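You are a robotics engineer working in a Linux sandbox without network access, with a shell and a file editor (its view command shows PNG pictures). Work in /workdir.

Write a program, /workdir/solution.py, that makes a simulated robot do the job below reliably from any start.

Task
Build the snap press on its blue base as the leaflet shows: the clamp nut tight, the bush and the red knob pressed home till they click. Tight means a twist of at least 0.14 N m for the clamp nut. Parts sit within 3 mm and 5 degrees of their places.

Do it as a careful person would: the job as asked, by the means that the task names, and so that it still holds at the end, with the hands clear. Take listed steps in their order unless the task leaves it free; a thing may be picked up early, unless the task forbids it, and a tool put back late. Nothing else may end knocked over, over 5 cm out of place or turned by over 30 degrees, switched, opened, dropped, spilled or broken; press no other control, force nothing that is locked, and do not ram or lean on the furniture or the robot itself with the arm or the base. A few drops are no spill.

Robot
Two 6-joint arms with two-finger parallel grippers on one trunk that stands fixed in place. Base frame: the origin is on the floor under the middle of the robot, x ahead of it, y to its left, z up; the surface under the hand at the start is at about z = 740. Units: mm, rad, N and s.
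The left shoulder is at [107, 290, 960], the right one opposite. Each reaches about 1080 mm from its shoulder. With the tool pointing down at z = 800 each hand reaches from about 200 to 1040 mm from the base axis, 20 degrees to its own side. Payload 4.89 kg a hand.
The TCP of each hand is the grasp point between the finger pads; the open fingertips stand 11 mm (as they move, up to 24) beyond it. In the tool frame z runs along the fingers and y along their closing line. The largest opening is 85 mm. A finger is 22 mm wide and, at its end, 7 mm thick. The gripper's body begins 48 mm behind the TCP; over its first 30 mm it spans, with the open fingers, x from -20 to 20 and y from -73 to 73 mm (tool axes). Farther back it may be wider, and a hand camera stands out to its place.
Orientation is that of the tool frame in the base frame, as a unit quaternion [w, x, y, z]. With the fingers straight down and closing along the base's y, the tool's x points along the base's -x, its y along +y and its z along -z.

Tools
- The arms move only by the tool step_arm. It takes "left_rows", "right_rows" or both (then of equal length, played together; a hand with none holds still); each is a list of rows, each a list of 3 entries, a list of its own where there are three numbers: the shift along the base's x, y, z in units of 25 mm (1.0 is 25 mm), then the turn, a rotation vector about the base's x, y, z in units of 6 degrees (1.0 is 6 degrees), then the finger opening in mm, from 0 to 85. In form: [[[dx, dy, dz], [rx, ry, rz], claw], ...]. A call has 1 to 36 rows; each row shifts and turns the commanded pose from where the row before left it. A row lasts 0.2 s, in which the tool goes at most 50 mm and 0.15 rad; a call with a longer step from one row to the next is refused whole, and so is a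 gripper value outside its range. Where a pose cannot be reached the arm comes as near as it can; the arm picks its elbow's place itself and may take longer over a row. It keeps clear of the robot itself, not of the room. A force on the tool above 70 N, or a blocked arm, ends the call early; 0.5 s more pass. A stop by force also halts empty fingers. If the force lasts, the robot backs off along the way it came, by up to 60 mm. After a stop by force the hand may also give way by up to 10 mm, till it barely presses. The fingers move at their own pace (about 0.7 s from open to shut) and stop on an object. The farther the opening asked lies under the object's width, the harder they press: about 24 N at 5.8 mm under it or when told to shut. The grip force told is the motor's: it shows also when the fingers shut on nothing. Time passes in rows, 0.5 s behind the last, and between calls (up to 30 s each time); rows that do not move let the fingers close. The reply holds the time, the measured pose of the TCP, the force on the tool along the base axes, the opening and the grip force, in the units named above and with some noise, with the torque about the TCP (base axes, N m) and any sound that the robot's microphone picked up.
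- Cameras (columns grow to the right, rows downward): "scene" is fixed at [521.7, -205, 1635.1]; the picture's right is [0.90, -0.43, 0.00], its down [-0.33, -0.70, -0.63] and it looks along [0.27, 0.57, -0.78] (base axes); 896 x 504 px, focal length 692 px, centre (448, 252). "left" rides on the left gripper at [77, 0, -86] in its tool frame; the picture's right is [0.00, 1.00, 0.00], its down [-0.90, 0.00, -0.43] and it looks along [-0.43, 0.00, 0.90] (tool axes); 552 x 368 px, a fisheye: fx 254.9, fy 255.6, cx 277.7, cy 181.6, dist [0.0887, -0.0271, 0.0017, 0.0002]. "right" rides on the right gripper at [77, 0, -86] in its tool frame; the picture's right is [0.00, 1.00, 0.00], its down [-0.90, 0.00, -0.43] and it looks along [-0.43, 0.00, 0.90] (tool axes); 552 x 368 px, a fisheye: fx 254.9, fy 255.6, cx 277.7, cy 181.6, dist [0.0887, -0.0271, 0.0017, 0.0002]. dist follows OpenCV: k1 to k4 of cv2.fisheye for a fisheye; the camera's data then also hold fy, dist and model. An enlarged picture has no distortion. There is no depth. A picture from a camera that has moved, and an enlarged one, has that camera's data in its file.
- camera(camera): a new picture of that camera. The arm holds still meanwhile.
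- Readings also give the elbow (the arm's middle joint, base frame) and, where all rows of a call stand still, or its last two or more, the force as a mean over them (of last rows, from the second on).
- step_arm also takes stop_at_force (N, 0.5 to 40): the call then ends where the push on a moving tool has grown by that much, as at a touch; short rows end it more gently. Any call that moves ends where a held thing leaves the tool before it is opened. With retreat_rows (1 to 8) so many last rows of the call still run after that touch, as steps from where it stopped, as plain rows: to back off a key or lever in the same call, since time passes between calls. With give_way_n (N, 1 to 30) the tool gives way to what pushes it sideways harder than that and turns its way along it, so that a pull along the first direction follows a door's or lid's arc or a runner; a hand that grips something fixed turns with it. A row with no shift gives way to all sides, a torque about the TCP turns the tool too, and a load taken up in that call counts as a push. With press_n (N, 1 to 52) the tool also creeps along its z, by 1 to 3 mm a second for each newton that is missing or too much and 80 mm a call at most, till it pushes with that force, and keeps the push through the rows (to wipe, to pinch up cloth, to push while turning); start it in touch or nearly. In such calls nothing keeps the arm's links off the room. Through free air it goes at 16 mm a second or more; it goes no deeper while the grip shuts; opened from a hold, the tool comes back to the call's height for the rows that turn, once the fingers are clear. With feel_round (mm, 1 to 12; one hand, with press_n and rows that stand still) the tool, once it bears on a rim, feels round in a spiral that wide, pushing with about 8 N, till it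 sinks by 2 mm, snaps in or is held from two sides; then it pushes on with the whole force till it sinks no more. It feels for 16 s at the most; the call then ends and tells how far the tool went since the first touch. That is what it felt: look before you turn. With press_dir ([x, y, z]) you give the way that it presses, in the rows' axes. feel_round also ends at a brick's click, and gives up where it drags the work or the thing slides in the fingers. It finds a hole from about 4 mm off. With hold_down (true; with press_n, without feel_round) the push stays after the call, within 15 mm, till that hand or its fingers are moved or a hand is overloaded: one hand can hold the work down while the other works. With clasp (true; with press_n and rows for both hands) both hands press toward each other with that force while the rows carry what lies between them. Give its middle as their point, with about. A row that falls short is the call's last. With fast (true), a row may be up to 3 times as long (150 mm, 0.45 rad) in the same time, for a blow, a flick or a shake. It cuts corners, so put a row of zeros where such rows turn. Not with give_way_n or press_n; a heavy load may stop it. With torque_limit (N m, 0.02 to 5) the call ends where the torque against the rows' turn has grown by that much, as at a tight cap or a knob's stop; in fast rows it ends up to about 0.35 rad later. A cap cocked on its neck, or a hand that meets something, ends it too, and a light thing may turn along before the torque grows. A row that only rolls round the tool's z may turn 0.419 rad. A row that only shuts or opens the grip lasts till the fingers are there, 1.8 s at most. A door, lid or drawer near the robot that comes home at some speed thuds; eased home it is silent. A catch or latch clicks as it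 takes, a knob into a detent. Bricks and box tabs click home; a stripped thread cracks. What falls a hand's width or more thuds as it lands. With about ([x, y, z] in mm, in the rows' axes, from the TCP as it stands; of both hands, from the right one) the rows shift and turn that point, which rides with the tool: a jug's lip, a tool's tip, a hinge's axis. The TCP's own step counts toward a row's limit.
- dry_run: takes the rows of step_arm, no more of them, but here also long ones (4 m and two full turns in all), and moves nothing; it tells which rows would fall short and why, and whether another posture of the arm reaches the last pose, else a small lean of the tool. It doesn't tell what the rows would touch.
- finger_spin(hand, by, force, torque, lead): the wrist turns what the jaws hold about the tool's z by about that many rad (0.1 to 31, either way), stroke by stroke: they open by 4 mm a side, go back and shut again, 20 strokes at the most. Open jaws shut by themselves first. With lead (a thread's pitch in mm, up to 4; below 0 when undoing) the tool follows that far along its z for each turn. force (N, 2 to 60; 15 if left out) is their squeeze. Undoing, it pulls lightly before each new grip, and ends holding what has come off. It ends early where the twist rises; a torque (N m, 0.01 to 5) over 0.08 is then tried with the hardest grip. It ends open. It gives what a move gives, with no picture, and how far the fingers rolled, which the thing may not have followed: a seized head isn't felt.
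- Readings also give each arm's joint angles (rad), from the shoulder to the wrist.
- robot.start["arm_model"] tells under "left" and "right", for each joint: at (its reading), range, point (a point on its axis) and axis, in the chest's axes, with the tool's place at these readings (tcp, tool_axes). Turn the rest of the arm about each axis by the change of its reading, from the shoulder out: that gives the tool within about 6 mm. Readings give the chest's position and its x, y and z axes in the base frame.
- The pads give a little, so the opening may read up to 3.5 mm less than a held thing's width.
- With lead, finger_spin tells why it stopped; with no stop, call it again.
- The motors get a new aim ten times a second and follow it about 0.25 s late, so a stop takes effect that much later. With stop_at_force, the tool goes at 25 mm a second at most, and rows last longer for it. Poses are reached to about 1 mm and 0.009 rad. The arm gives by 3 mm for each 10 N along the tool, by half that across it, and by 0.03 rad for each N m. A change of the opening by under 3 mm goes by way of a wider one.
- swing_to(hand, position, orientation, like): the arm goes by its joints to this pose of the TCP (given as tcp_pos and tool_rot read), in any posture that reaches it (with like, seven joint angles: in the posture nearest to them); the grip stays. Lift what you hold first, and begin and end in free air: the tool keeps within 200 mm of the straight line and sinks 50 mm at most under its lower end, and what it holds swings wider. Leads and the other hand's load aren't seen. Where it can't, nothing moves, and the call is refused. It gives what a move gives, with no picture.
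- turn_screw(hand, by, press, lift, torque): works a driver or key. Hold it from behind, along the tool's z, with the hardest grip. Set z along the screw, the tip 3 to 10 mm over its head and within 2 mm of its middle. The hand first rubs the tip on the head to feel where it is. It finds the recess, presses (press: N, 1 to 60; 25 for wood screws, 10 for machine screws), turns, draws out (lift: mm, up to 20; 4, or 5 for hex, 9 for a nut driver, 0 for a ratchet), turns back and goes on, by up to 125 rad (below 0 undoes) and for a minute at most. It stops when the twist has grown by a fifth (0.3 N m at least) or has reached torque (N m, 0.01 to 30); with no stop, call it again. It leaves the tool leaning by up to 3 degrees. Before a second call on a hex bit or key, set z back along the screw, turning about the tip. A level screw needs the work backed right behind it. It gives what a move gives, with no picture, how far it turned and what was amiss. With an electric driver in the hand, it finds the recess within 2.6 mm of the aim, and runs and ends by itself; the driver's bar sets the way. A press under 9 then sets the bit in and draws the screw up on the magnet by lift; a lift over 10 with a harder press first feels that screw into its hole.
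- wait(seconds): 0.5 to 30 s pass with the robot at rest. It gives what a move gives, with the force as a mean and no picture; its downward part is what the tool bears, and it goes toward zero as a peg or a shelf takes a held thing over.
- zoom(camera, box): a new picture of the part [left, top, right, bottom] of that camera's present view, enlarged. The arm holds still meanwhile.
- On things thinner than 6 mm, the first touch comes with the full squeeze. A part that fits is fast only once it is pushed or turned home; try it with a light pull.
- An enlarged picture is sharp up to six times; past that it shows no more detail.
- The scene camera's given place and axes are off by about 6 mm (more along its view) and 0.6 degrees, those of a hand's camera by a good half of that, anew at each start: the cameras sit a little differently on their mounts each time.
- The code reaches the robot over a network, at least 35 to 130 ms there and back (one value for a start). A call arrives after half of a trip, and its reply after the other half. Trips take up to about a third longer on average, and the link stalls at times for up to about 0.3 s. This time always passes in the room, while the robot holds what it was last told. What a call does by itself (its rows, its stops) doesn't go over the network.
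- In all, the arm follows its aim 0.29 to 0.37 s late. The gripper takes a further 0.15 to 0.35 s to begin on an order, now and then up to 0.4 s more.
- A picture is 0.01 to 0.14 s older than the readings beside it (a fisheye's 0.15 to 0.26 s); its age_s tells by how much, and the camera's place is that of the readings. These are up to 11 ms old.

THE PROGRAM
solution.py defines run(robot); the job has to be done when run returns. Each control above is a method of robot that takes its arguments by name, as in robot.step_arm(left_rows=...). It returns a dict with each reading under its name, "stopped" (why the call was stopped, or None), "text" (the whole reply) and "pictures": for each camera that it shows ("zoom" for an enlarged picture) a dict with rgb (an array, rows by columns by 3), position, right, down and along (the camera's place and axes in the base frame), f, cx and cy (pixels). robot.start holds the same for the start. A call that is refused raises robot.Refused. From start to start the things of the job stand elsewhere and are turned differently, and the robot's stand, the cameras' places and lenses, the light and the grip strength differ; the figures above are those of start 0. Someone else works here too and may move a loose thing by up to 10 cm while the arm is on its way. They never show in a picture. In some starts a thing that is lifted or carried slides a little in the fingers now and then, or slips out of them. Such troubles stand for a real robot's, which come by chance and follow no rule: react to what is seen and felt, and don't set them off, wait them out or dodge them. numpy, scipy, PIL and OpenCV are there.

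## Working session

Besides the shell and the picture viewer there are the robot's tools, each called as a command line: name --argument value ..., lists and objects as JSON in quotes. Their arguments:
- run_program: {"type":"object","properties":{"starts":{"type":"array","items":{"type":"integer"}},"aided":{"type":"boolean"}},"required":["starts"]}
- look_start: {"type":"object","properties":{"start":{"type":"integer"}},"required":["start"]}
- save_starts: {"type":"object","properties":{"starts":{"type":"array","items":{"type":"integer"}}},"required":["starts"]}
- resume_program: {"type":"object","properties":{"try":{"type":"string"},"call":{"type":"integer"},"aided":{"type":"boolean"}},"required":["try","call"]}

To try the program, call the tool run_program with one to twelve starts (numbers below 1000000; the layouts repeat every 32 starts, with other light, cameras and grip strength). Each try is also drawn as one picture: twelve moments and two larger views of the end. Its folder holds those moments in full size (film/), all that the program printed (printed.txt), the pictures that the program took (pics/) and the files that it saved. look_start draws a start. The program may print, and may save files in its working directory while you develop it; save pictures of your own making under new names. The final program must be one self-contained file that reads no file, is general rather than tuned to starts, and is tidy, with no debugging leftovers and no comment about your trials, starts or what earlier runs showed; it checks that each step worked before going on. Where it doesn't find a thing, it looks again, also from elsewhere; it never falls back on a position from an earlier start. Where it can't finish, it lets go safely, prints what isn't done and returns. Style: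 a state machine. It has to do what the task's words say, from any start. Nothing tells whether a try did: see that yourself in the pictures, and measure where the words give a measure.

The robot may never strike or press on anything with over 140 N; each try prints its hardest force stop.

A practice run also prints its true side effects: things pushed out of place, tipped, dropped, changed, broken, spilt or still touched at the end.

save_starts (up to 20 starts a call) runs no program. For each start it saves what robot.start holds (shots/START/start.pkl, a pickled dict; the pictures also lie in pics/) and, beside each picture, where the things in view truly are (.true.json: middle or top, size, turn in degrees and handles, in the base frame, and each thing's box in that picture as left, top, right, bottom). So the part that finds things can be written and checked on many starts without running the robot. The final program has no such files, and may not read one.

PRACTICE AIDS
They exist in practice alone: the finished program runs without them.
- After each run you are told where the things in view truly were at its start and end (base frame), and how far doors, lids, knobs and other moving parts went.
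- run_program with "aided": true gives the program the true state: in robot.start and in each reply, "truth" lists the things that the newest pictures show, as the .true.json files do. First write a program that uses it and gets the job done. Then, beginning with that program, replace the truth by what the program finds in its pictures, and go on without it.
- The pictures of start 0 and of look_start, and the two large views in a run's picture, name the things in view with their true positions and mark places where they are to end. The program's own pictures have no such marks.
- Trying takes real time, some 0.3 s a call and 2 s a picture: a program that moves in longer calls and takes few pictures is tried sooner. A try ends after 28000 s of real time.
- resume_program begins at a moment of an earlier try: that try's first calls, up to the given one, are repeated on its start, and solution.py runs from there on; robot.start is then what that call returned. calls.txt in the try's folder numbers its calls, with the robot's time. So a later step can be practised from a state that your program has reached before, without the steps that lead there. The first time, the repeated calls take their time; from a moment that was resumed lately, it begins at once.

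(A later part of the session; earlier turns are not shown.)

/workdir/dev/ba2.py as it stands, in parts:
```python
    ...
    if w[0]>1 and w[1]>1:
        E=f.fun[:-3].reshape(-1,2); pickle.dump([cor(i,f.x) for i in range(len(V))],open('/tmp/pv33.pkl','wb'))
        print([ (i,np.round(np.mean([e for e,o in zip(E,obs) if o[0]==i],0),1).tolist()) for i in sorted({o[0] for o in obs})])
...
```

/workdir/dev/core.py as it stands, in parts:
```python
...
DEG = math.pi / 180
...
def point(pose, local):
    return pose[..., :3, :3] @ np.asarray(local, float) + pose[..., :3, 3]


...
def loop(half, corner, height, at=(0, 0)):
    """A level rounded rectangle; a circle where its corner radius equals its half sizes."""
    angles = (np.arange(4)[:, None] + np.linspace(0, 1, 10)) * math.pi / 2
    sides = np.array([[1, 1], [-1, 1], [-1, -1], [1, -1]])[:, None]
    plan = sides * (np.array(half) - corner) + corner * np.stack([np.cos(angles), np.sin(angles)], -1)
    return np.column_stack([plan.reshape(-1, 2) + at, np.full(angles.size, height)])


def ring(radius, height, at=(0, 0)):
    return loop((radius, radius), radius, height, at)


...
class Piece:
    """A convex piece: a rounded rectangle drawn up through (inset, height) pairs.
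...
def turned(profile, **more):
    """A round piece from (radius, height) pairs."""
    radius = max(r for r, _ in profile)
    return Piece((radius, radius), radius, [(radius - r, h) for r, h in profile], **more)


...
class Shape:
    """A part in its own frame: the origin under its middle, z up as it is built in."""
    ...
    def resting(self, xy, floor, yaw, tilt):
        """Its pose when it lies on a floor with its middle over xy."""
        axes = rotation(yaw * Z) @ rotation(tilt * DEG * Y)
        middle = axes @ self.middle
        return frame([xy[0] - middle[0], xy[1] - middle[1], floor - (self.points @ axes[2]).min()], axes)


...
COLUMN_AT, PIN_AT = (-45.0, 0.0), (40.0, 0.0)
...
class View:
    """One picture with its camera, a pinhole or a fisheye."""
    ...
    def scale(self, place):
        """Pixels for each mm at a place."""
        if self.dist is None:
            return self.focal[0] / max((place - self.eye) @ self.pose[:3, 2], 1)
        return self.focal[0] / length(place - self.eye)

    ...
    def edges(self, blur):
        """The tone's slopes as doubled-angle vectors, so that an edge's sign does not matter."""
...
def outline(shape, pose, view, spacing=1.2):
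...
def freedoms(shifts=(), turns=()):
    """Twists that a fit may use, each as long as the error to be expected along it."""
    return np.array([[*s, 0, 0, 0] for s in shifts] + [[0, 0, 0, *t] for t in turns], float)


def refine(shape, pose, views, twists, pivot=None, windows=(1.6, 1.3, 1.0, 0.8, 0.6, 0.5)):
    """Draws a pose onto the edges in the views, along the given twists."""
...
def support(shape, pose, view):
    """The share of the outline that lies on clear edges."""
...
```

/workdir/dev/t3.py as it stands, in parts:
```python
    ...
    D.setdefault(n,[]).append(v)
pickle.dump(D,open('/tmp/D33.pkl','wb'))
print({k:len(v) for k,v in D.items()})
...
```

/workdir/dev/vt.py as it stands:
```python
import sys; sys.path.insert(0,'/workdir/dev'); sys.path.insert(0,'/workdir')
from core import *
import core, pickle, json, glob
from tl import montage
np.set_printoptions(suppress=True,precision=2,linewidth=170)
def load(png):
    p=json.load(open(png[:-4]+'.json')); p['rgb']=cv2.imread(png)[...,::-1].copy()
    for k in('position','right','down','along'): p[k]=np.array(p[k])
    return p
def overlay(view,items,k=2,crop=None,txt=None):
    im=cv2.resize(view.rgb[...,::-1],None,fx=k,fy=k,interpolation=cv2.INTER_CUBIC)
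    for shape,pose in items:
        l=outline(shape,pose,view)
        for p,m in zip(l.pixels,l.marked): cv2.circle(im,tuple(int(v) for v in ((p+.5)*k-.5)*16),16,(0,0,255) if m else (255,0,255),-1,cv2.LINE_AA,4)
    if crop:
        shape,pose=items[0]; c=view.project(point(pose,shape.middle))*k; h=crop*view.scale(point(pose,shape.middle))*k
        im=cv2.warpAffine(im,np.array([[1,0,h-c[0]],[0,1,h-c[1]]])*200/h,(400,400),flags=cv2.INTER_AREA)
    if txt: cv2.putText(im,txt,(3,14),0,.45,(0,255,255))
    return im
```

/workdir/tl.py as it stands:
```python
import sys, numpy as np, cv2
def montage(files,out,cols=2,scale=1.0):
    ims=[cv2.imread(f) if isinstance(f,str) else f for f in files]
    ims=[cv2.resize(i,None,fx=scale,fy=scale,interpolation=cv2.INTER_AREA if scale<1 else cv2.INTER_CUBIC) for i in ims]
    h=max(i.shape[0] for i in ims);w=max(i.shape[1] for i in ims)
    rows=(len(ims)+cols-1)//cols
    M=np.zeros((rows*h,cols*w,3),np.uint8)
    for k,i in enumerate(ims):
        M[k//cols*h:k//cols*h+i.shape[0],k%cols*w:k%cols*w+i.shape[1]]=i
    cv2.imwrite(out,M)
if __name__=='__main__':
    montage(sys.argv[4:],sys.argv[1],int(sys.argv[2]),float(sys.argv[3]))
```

View /tmp/m.png

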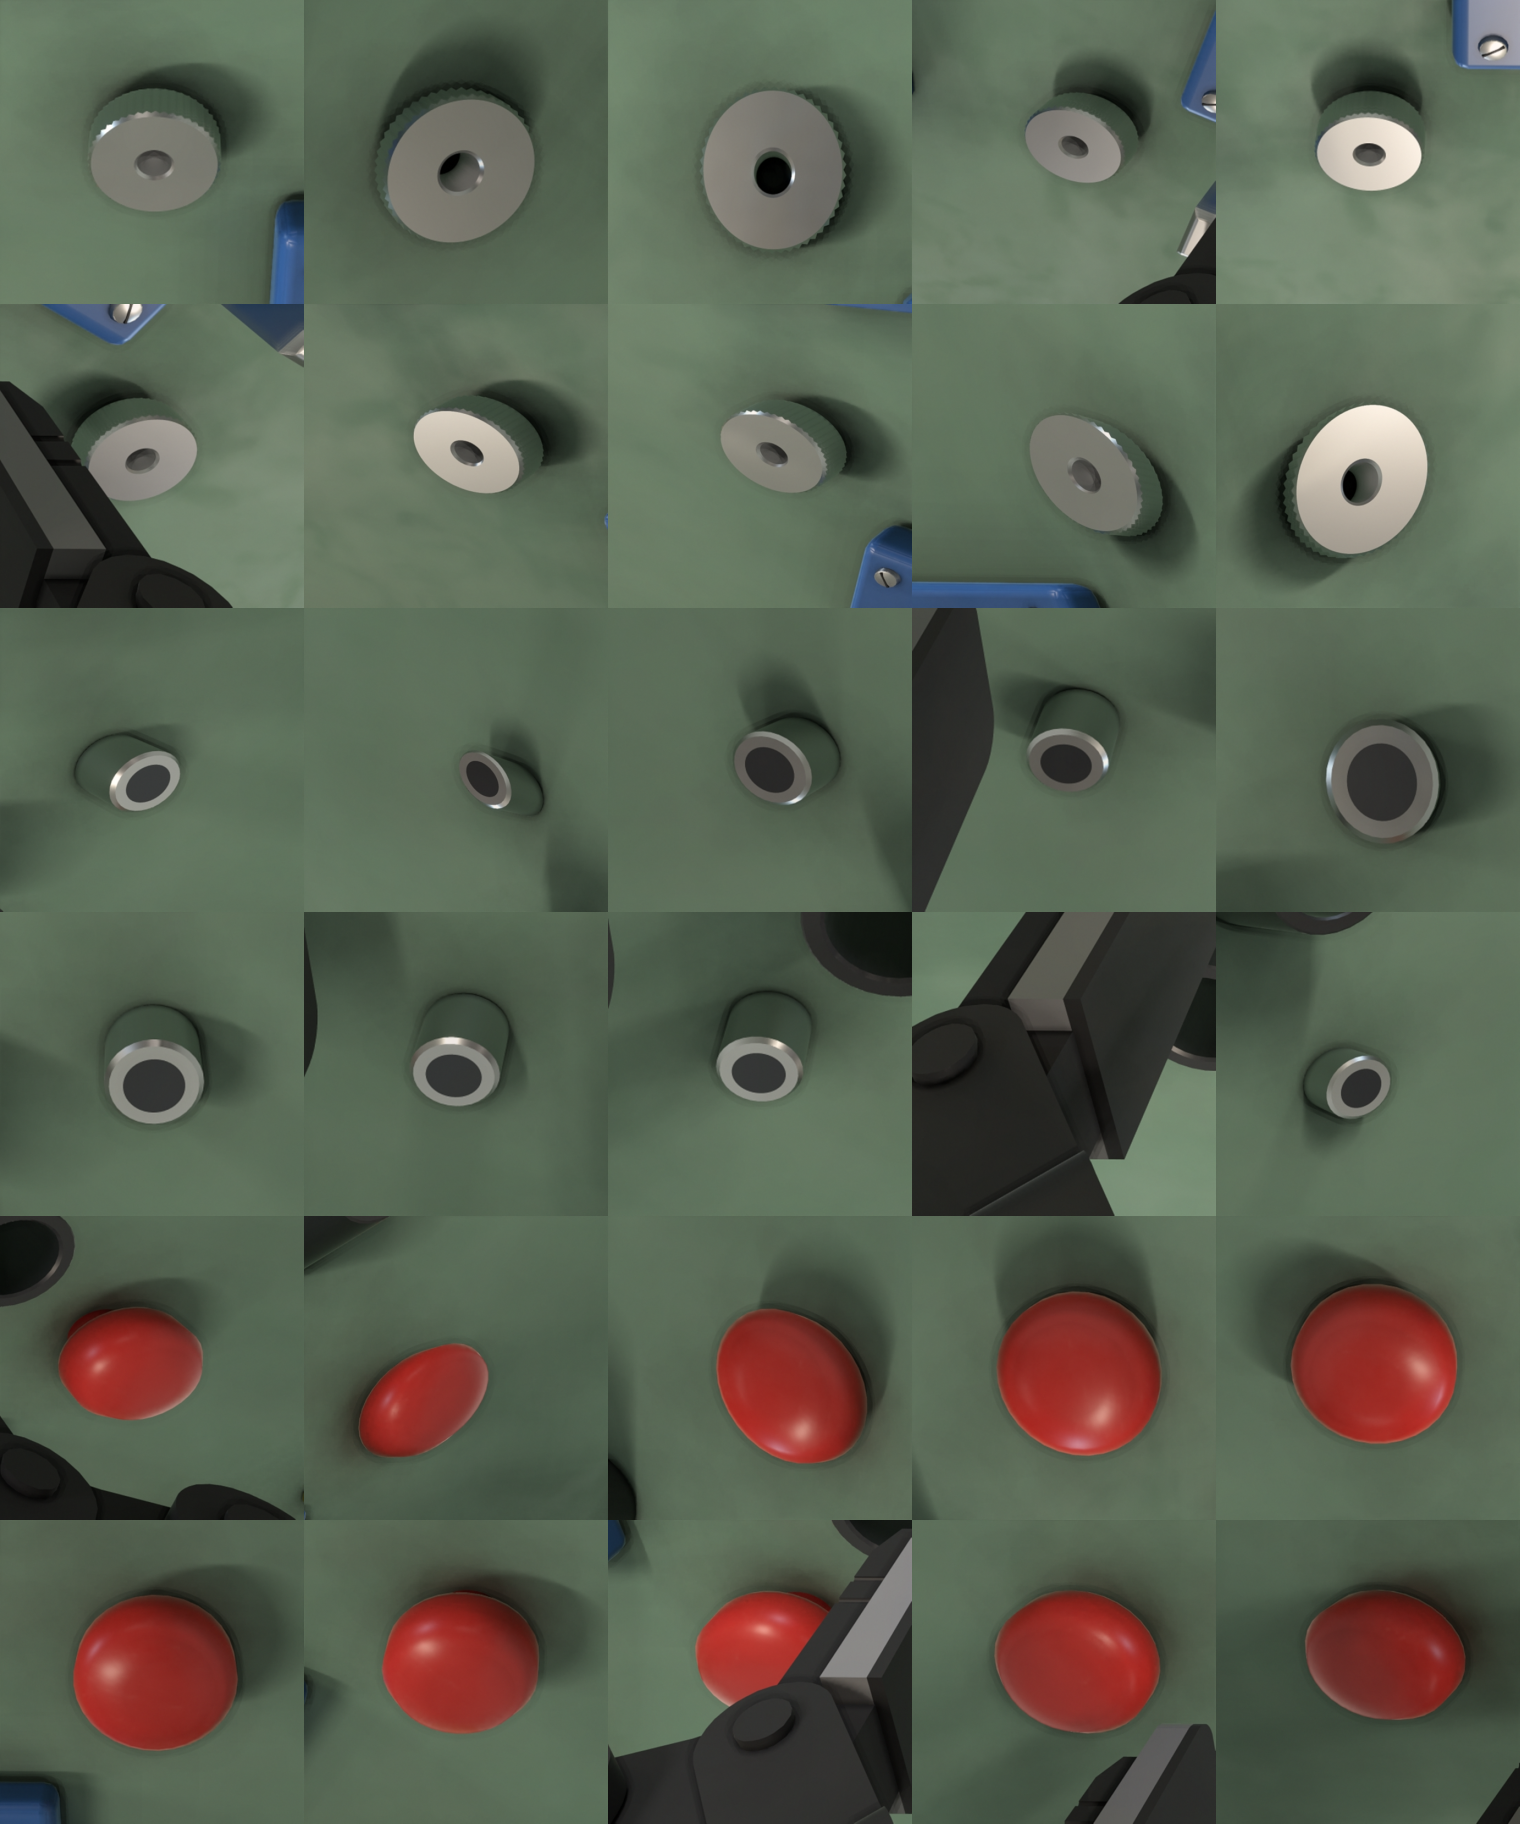

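View /tmp/m2.png

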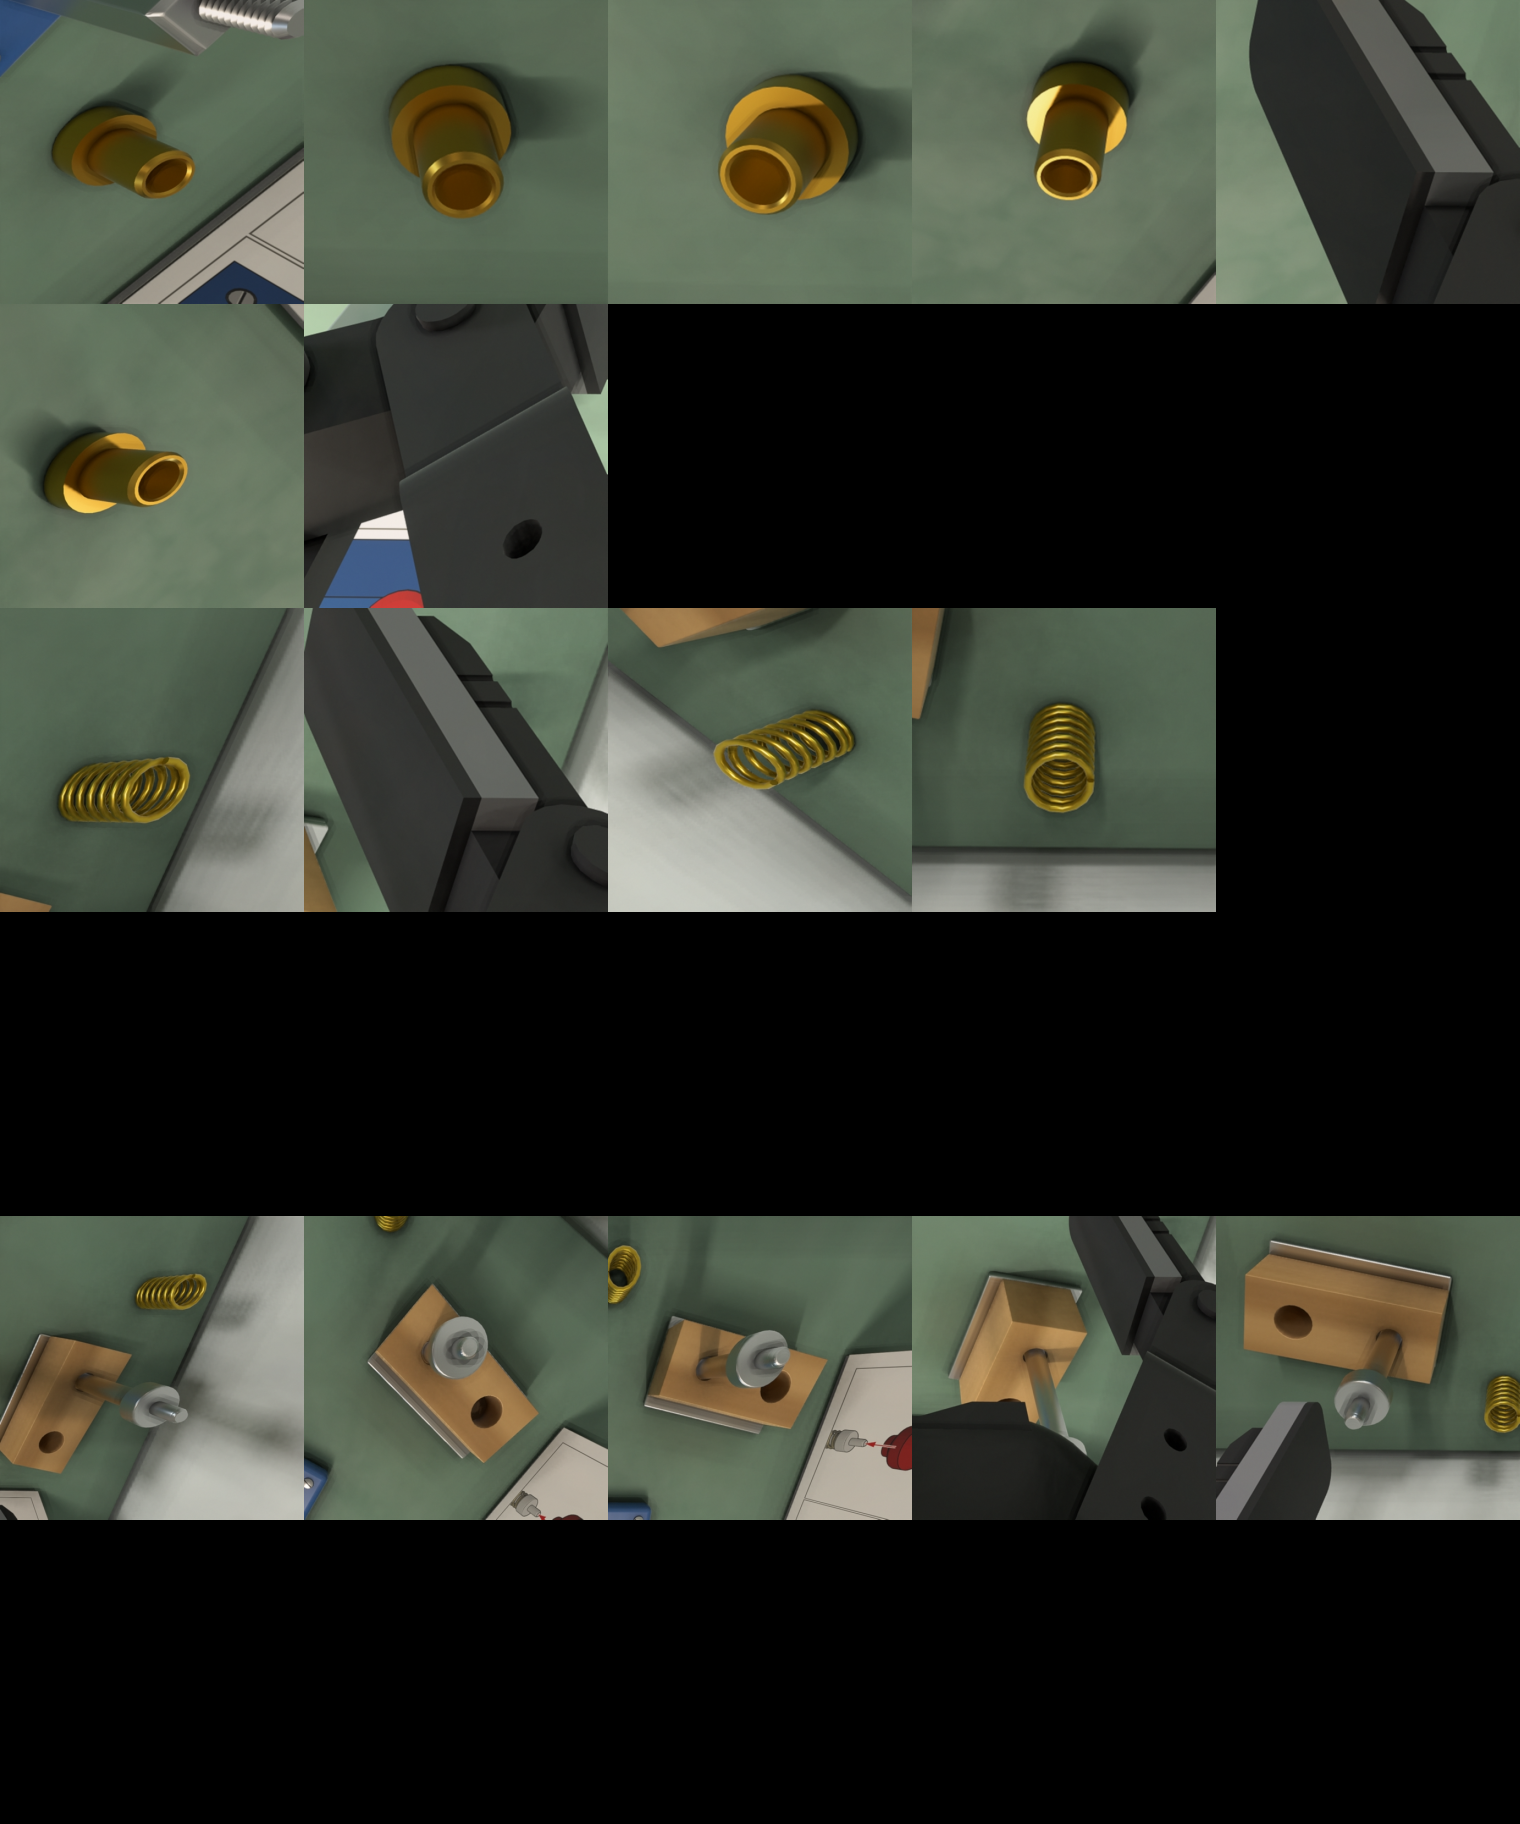

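```bash
cd /workdir/dev && cat > fitdims.py <<'E'
from vt import *
D=pickle.load(open('/tmp/D33.pkl','rb'))
D['base']=[View(p) for p in pickle.load(open('/tmp/pv33.pkl','rb'))]
def score(s,T,V):
    tot=0
    for v in V:
        l=outline(s,T,v); sc=v.scale(point(T,s.middle))
        if len(l.points)<5: continue
        e=map_coordinates(v.edges(.17*sc),[l.pixels[:,1],l.pixels[:,0]],order=1)
        tot+=np.mean(np.maximum((e*l.doubled).real*sc*sc,0)**.25)
    return tot/len(V)
def fit(name,build,p,xy,yaw,tilt,use=None,floor=740.1,free=()):
    V=[v for i,v in enumerate(D[name]) if use is None or i in use]
    p=dict(p); s=build(**p); T=s.resting(xy,floor,yaw*DEG,tilt)
    tw=freedoms([5*X,5*Y],([] if s.is_round else [.1*Z])+list(free))
    T=refine(s,T,V,tw,windows=(3,2.5,2,1.5,1,.7))
    for span in (2,1,.5):
        for k in p:
            c=p[k]+np.linspace(-span,span,11); sc=[score(build(**dict(p,**{k:x})),T,V) for x in c]
            p[k]=round(float(c[np.argmax(sc)]),2)
        s=build(**p); T=refine(s,T,V,tw)
    print(name,T[:3,3],T[:3,2],p,[round(support(s,T,v),2) for v in V],flush=True)
    return [overlay(v,[(s,T)],2,crop=s.reach*1.15,txt=name) for v in V[:4]]
S=lambda ps,**k: Shape('x','x',ps,**k)
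out=[]
todo=sys.argv[1:]
if 'nut' in todo: out+=fit('nut',lambda a,b,c,d,e:S([turned([(16.8,c),(16.8,16-d),(a,16)],top=[ring(a,16),ring(b,16),ring(e,16-b+e)])]),dict(a=16,b=4.8,c=4,d=1,e=4.1),(610,194),0,0,use=[0,1,2,3,4,6,7,8,9])
if 'die' in todo: out+=fit('die',lambda a,b,c,r:S([turned([(r,0),(r,c),(a,16)],top=[ring(r,c),ring(a,16),ring(b,16)])]),dict(a=8.5,b=6,c=14.5,r=10),(483,404),0,0,use=[0,2,3,4,5,6,7,9])
if 'knob' in todo: out+=fit('knob',lambda r,h,b,st:S([turned([(st,0),(st,12)]),turned([(r*math.cos(a),h+b*math.sin(a)) for a in np.linspace(-1.2,1.45,14)])]),dict(r=22,h=19,b=10,st=10),(589,417),0,0,use=[0,1,2,3,4,5,6,8,9])
if 'bush' in todo: out+=fit('bush',lambda r,f,R,a,b:S([turned([(a,0),(r,r-a),(r,f)],bottom=[ring(a,0),ring(b,0)]),turned([(R,f),(R,28.4),(13.4,29)],bottom=[ring(R,f)])]),dict(r=8.9,f=21,R=14,a=8,b=6.3),(780,240),0,180,use=[0,1,2,3,5])
if 'spring' in todo: out+=fit('spring',lambda r,l,h,a,t:S([turned([(r,l),(r,h)],top=[ring(a,t)])]),dict(r=11,l=1,h=29,a=8.6,t=29),(674,544),0,0,use=[0,2,3])
if 'spacer' in todo: out+=fit('spacer',lambda r,a,b,h:S([turned([(r-1,0),(r,1),(r,45),(a,46)],top=[ring(a,46),ring(b,h)])]),dict(r=17.5,a=16.5,b=13.6,h=45.5),(523,340),0,0)
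if 'ram' in todo: out+=fit('ram',lambda r,f,t,R,p,q,a:S([turned([(r,30),(r,f)]),turned([(R,f),(R,t-1),(a,t)],top=[ring(a,t)]),turned([(p,t),(p,101),(q,102)],top=[ring(q,102)])]),dict(r=6,f=78,t=88,R=12,p=4,q=3,a=11),(734,492),0,0,use=[0,1,2,4],floor=774.1,free=[.02*X,.02*Y])
if 'block' in todo: out+=fit('block',lambda a,b,c,d,h,r,x,r2,x2,t:S([Piece((a,b),1,[(0,0),(0,t)]),Piece((c,d),0,[(0,t),(0,h)],top=[loop((c,d),0,h),ring(r,h,(x,0)),ring(r2,h,(x2,0))])],is_round=False),dict(a=50,b=30,c=50,d=22,h=34,r=9.5,x=25,r2=7,x2=-25,t=4),(758,487),-12,0)
if 'head' in todo: out+=fit('head',lambda a,b,s,r,la,lb,x,c,k:S([Piece((a,b),k,[(c,0),(0,c),(0,26-c),(c,26)],top=[loop((a-c,b-c),k-c,26),loop((s,s),0,26,(-x,0)),ring(r,26,(x,0)),loop((la,lb),0,26.2)])],is_round=False),dict(a=61.5,b=19,s=9.7,r=9,la=19.5,lb=9.75,x=42.5,c=.5,k=17),(512,211),114,0)
if 'base' in todo: out+=fit('base',lambda a,b,k,c,s,h,ch,p,ph,st,sh,sx,sy:S([Piece((a,b),k,[(c,0),(.3*c,.3*c),(0,c),(0,16-c),(.3*c,16-.3*c),(c,16)],top=[ring(4.1,16.2,(x*sx,y*sy)) for x in(-1,1) for y in(-1,1)]),turned([(p,16),(p,ph-1),(p-1,ph)],at=PIN_AT,top=[ring(p-1,ph,PIN_AT)]),Piece((s,s),0,[(0,16),(0,h-ch),(ch,h)],at=COLUMN_AT,top=[loop((s,s),0,h-ch,COLUMN_AT)]),turned([(st,h),(st,sh-1),(st-1,sh)],at=COLUMN_AT,top=[ring(st-1,sh,COLUMN_AT)])],is_round=False),dict(a=80,b=40,k=4,c=3,s=9,h=85,ch=1.5,p=4,ph=23,st=4,sh=101,sx=68,sy=30),(677.95,307.6),90,0,use=[12,14,16,0,3,6,13,15])
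montage(out,'/tmp/m_%s.png'%todo[0],4,1)
E
(python3 fitdims.py nut die knob bush spring > /tmp/o1 2>&1 &) ; python3 fitdims.py spacer ram block head base; cat /tmp/o1
```

```text
spacer [524.21 340.33 740.1 ] [0. 0. 1.] {'r': 17.4, 'a': 16.9, 'b': 13.6, 'h': 45.4} [0.69, 0.51, 0.5, 0.61, 0.74, 0.51, 0.37, 0.64, 0.4, 0.66]
ram [734.79 493.18 744.1 ] [-0.   -0.01  1.  ] {'r': 5.8, 'f': 77.4, 't': 87.2, 'R': 12.0, 'p': 3.9, 'q': 3.1, 'a': 12.1} [0.59, 0.72, 0.68, 0.61]
block [759.17 487.5  740.1 ] [0. 0. 1.] {'a': 50.0, 'b': 29.5, 'c': 50.0, 'd': 21.9, 'h': 33.6, 'r': 9.7, 'x': 25.0, 'r2': 7.2, 'x2': -24.8, 't': 3.4} [0.42, 0.73, 0.65, 0.65, 0.43, 0.76]
head [512.12 211.76 740.1 ] [0. 0. 1.] {'a': 61.0, 'b': 19.2, 's': 8.9, 'r': 9.2, 'la': 20.1, 'lb': 9.15, 'x': 42.2, 'c': 0.5, 'k': 18.8} [0.8, 0.69, 0.31, 0.24, 0.29, 0.52, 0.68, 0.65, 0.7, 0.43]
base [677.96 307.39 740.1 ] [0. 0. 1.] {'a': 79.9, 'b': 41.6, 'k': 4.9, 'c': 4.2, 's': 9.0, 'h': 85.5, 'ch': 1.7, 'p': 5.0, 'ph': 23.3, 'st': 3.9, 'sh': 101.5, 'sx': 68.2, 'sy': 30.1} [0.72, 0.72, 0.73, 0.63, 0.72, 0.69, 0.83, 0.6]
nut [610.65 194.14 736.1 ] [0. 0. 1.] {'a': 17.4, 'b': 2.1, 'c': 6.5, 'd': -2.2, 'e': 4.5} [0.4, 0.53, 0.48, 0.39, 0.41, 0.4, 0.42, 0.47, 0.55]
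die [483.96 404.65 740.1 ] [0. 0. 1.] {'a': 6.2, 'b': 6.2, 'c': 14.3, 'r': 9.9} [0.79, 0.8, 0.85, 0.71, 0.87, 0.74, 0.86, 0.88]
knob [590.11 417.5  740.1 ] [0. 0. 1.] {'r': 22.2, 'h': 18.3, 'b': 12.2, 'st': 11.1} [0.57, 0.44, 0.63, 0.82, 0.79, 0.61, 0.67, 0.68, 0.64]
bush [780.72 240.8  769.1 ] [ 0.  0. -1.] {'r': 8.8, 'f': 20.5, 'R': 14.0, 'a': 7.4, 'b': 7.4} [0.76, 0.76, 0.76, 0.83, 0.82]
spring [675.44 545.15 739.1 ] [0. 0. 1.] {'r': 10.3, 'l': 0.8, 'h': 29.6, 'a': 8.5, 't': 28.6} [0.86, 0.65, 0.88]
```

View /tmp/m_spacer.png

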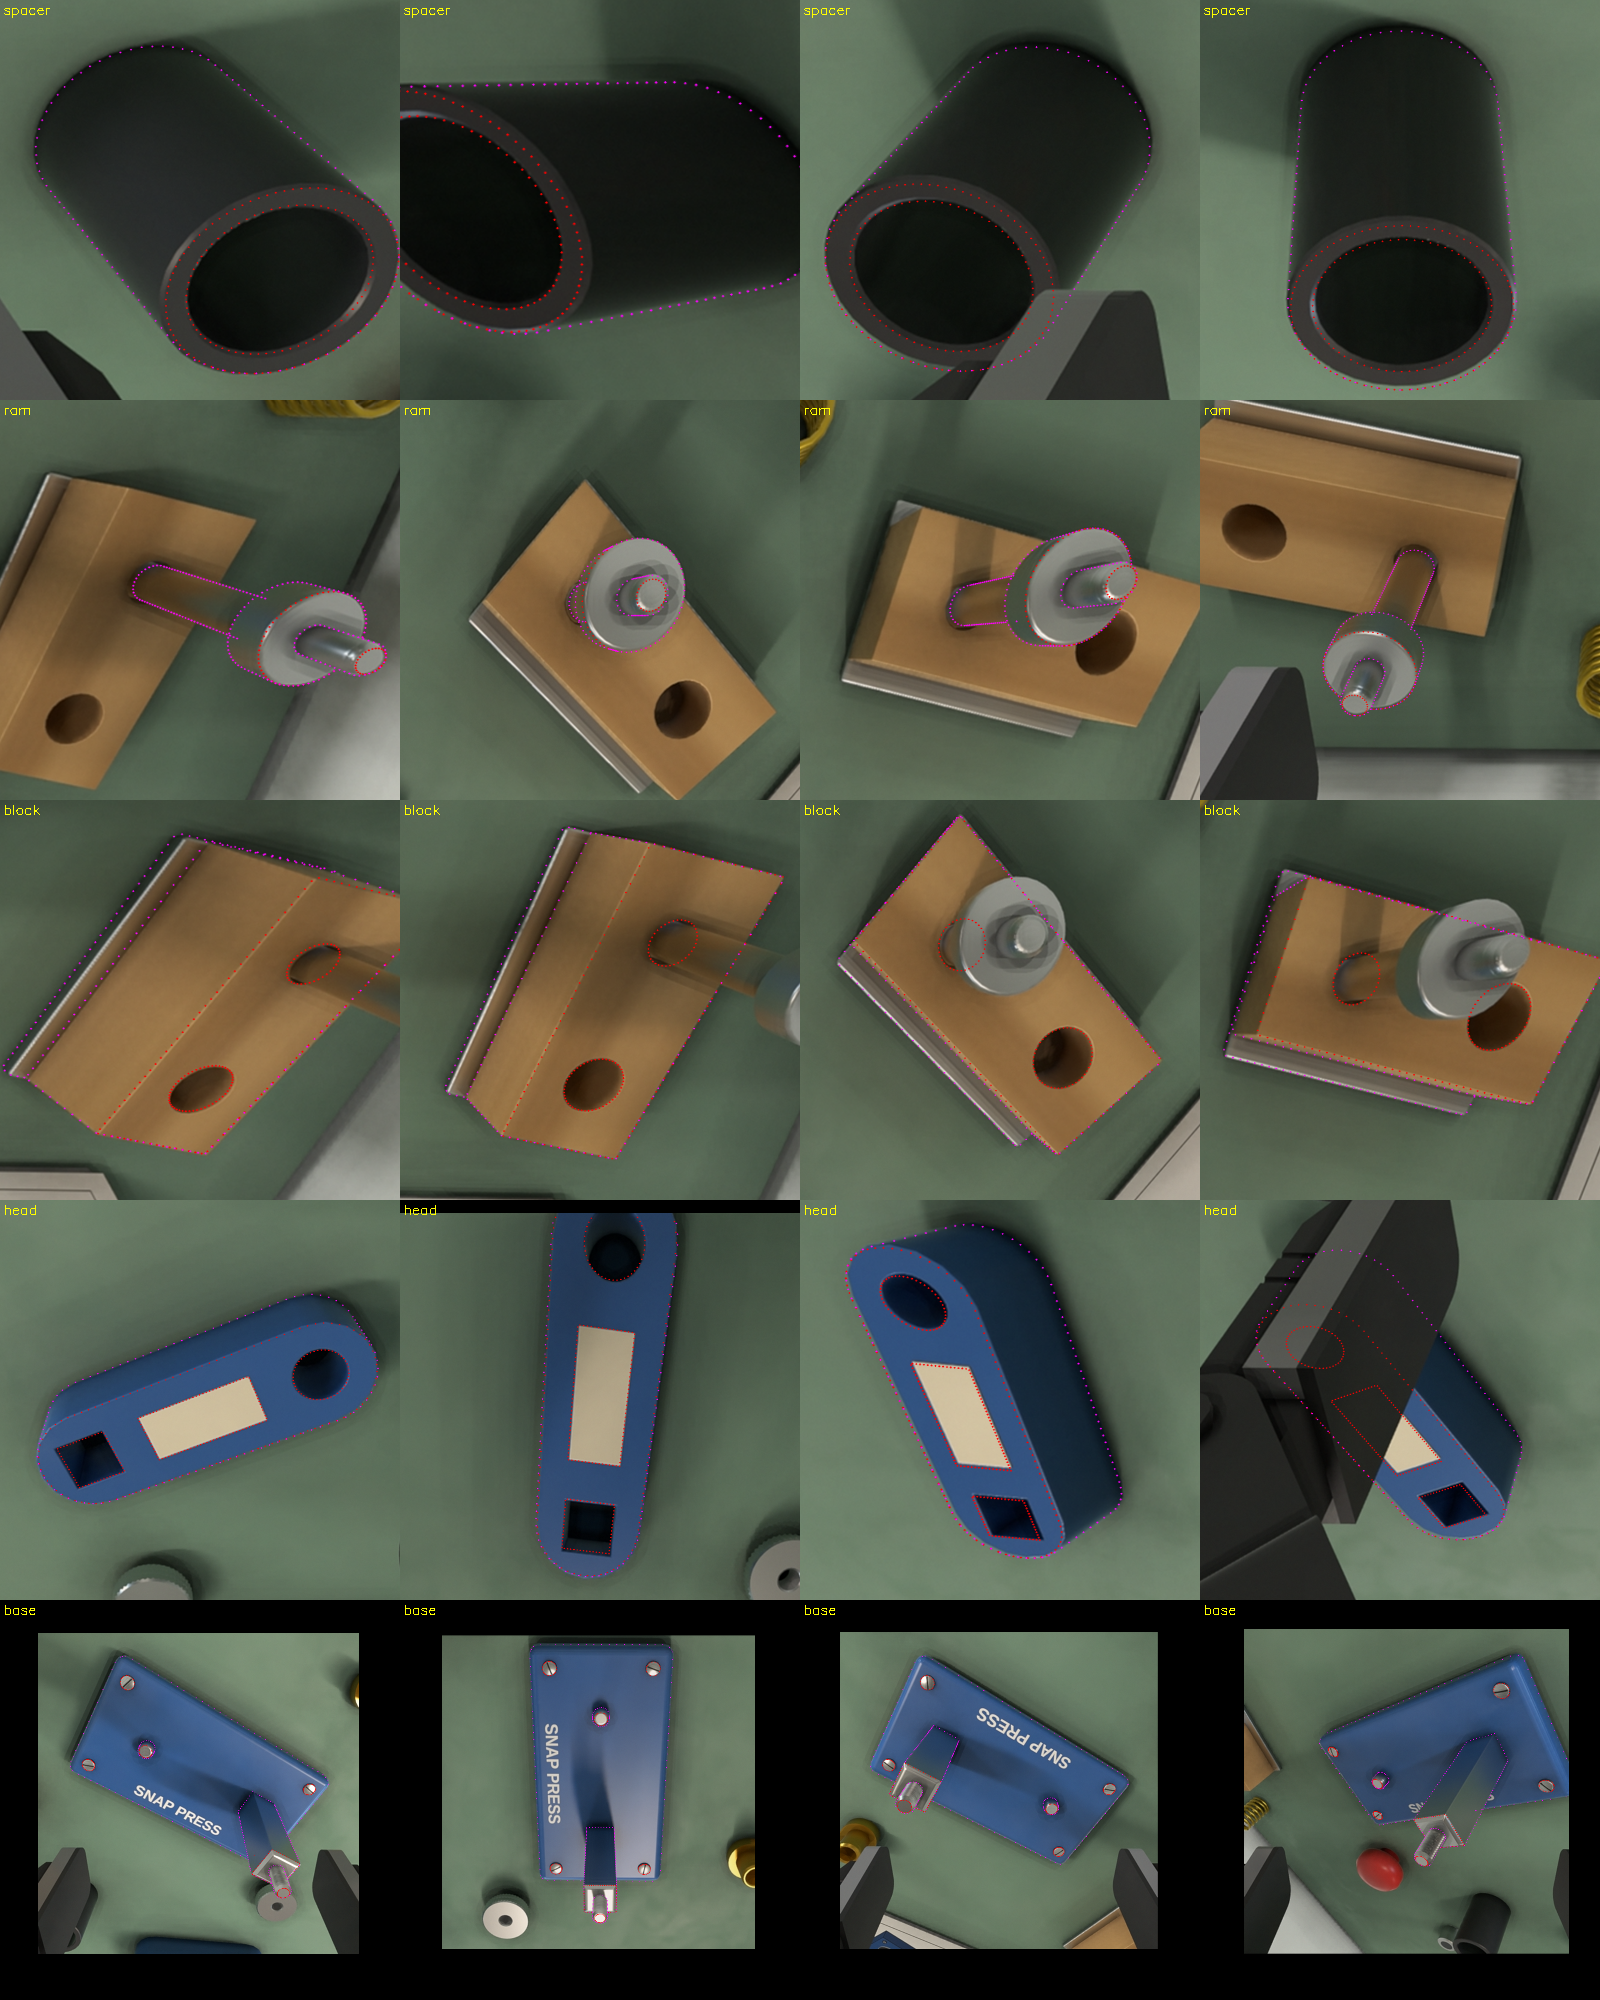

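View /tmp/m_nut.png

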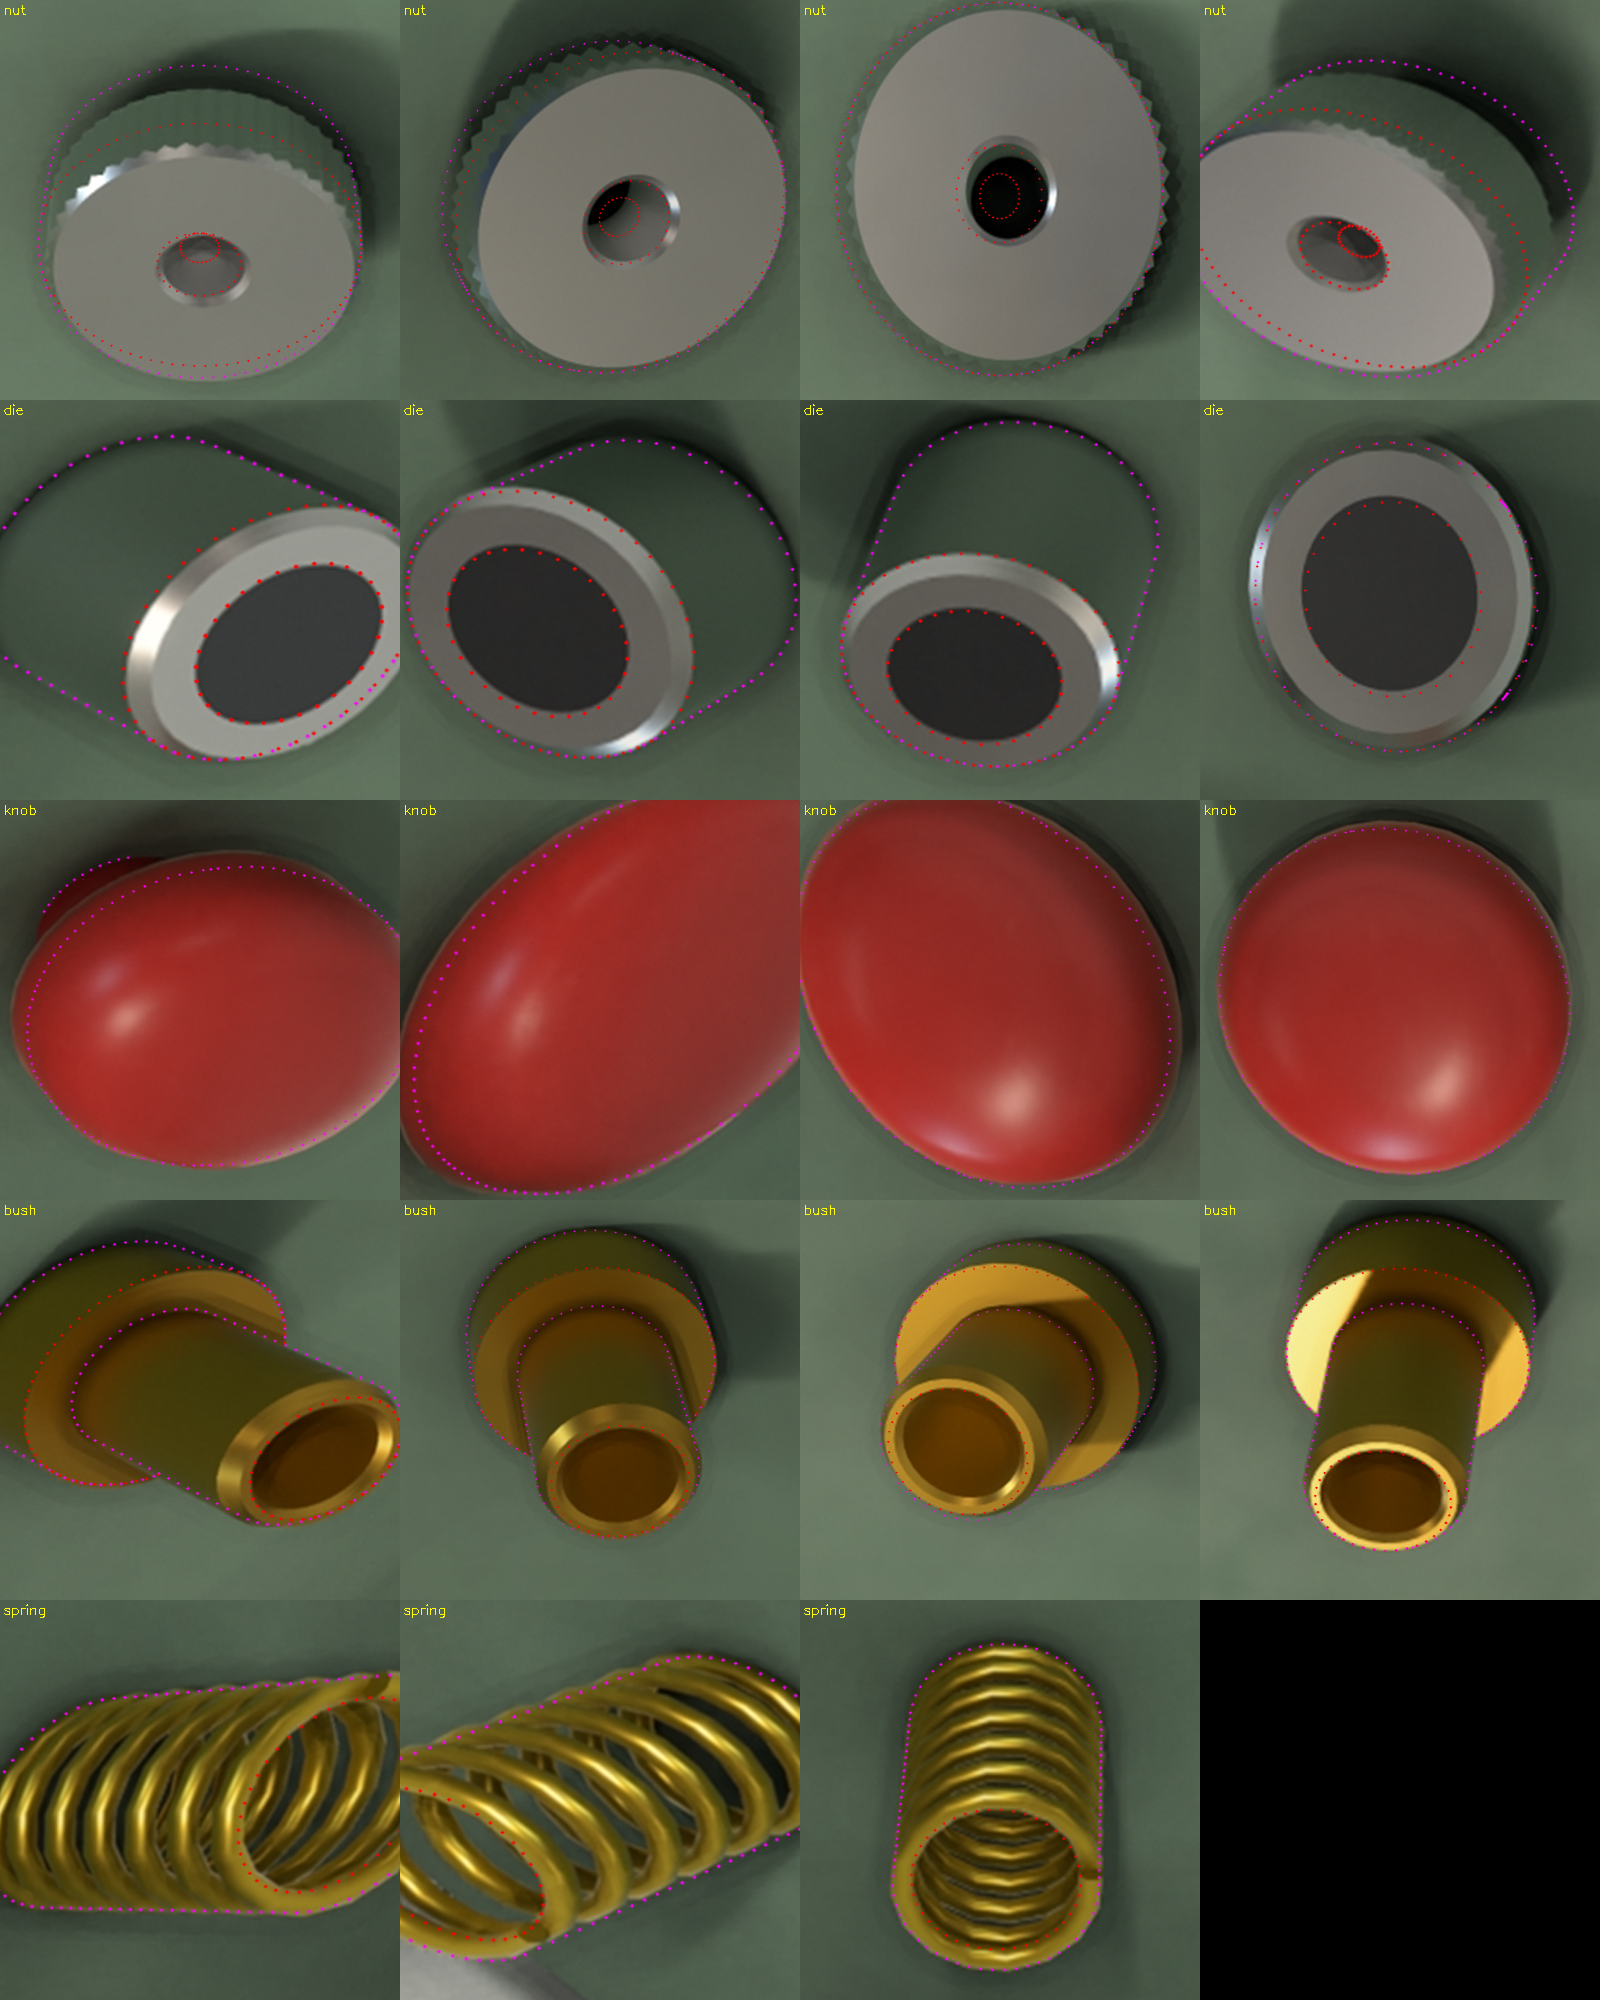

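```bash
cd /workdir/dev && python3 - <<'E'
s=open('fitdims.py').read()
i=s.index("montage(out")
s=s[:i]+'''
if 'nut2' in todo: out+=fit('nut',lambda a,b,c,d,R:S([turned([(5,0),(5,c)],outlined=False),turned([(R,c),(R,16-d),(a,16)],top=[ring(a,16),ring(b,16)])]),dict(a=15.5,b=4.8,c=4,d=1,R=16.8),(610,194),0,0,use=[0,1,2,3,4,6,7,8,9])[:2]
if 'knob2' in todo: out+=fit('knob',lambda r,l,h,st,m:S([turned([(st,0),(st,l)]),turned([(r-1,l),(r,l+1)]+[(r*math.cos(a)**m,h+(29-h)*math.sin(a)) for a in np.linspace(0,1.45,10)])]),dict(r=22,l=12,h=19,st=11,m=1),(589,417),0,0,use=[0,1,2,3,4,5,6,8,9])[:2]
if 'spring2' in todo: out+=fit('spring',lambda r,l,h,a,t:S([turned([(r-1,0),(r,l),(r,h),(r-1,30)],top=[ring(a,t)])]),dict(r=10.5,l=1,h=29,a=8.6,t=29),(674,544),0,0,use=[0,2,3])[:2]
if 'spacer2' in todo: out+=fit('spacer',lambda r,c,b,h:S([turned([(r-c,0),(r,c),(r,46-c),(r-c,46)],top=[ring(r,46-c),ring(b,h)])]),dict(r=17.5,c=1,b=13.4,h=45),(523,340),0,0,use=[0,1,3,4,5,7,9])[:2]
montage(out,'/tmp/m.png',4,.8)
'''
open('fitdims.py','w').write(s)
E
python3 fitdims.py nut2 knob2 spring2 spacer2
```

```text
nut [610.3  194.77 740.1 ] [0. 0. 1.] {'a': 15.9, 'b': 4.4, 'c': 5.7, 'd': 0.5, 'R': 16.3} [0.72, 0.76, 0.73, 0.46, 0.53, 0.51, 0.52, 0.47, 0.71]
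knob [590.13 417.57 740.1 ] [0. 0. 1.] {'r': 22.0, 'l': 11.4, 'h': 19.5, 'st': 10.9, 'm': 0.9} [0.74, 0.54, 0.7, 0.85, 0.92, 0.66, 0.76, 0.88, 0.82]
spring [675.41 544.27 740.1 ] [0. 0. 1.] {'r': 10.4, 'l': 1.2, 'h': 29.2, 'a': 10.4, 't': 29.2} [0.83, 0.67, 0.88]
spacer [524.3  340.46 740.1 ] [0. 0. 1.] {'r': 17.5, 'c': 1.0, 'b': 13.2, 'h': 44.8} [0.81, 0.74, 0.82, 0.65, 0.54, 0.89, 0.82]
```

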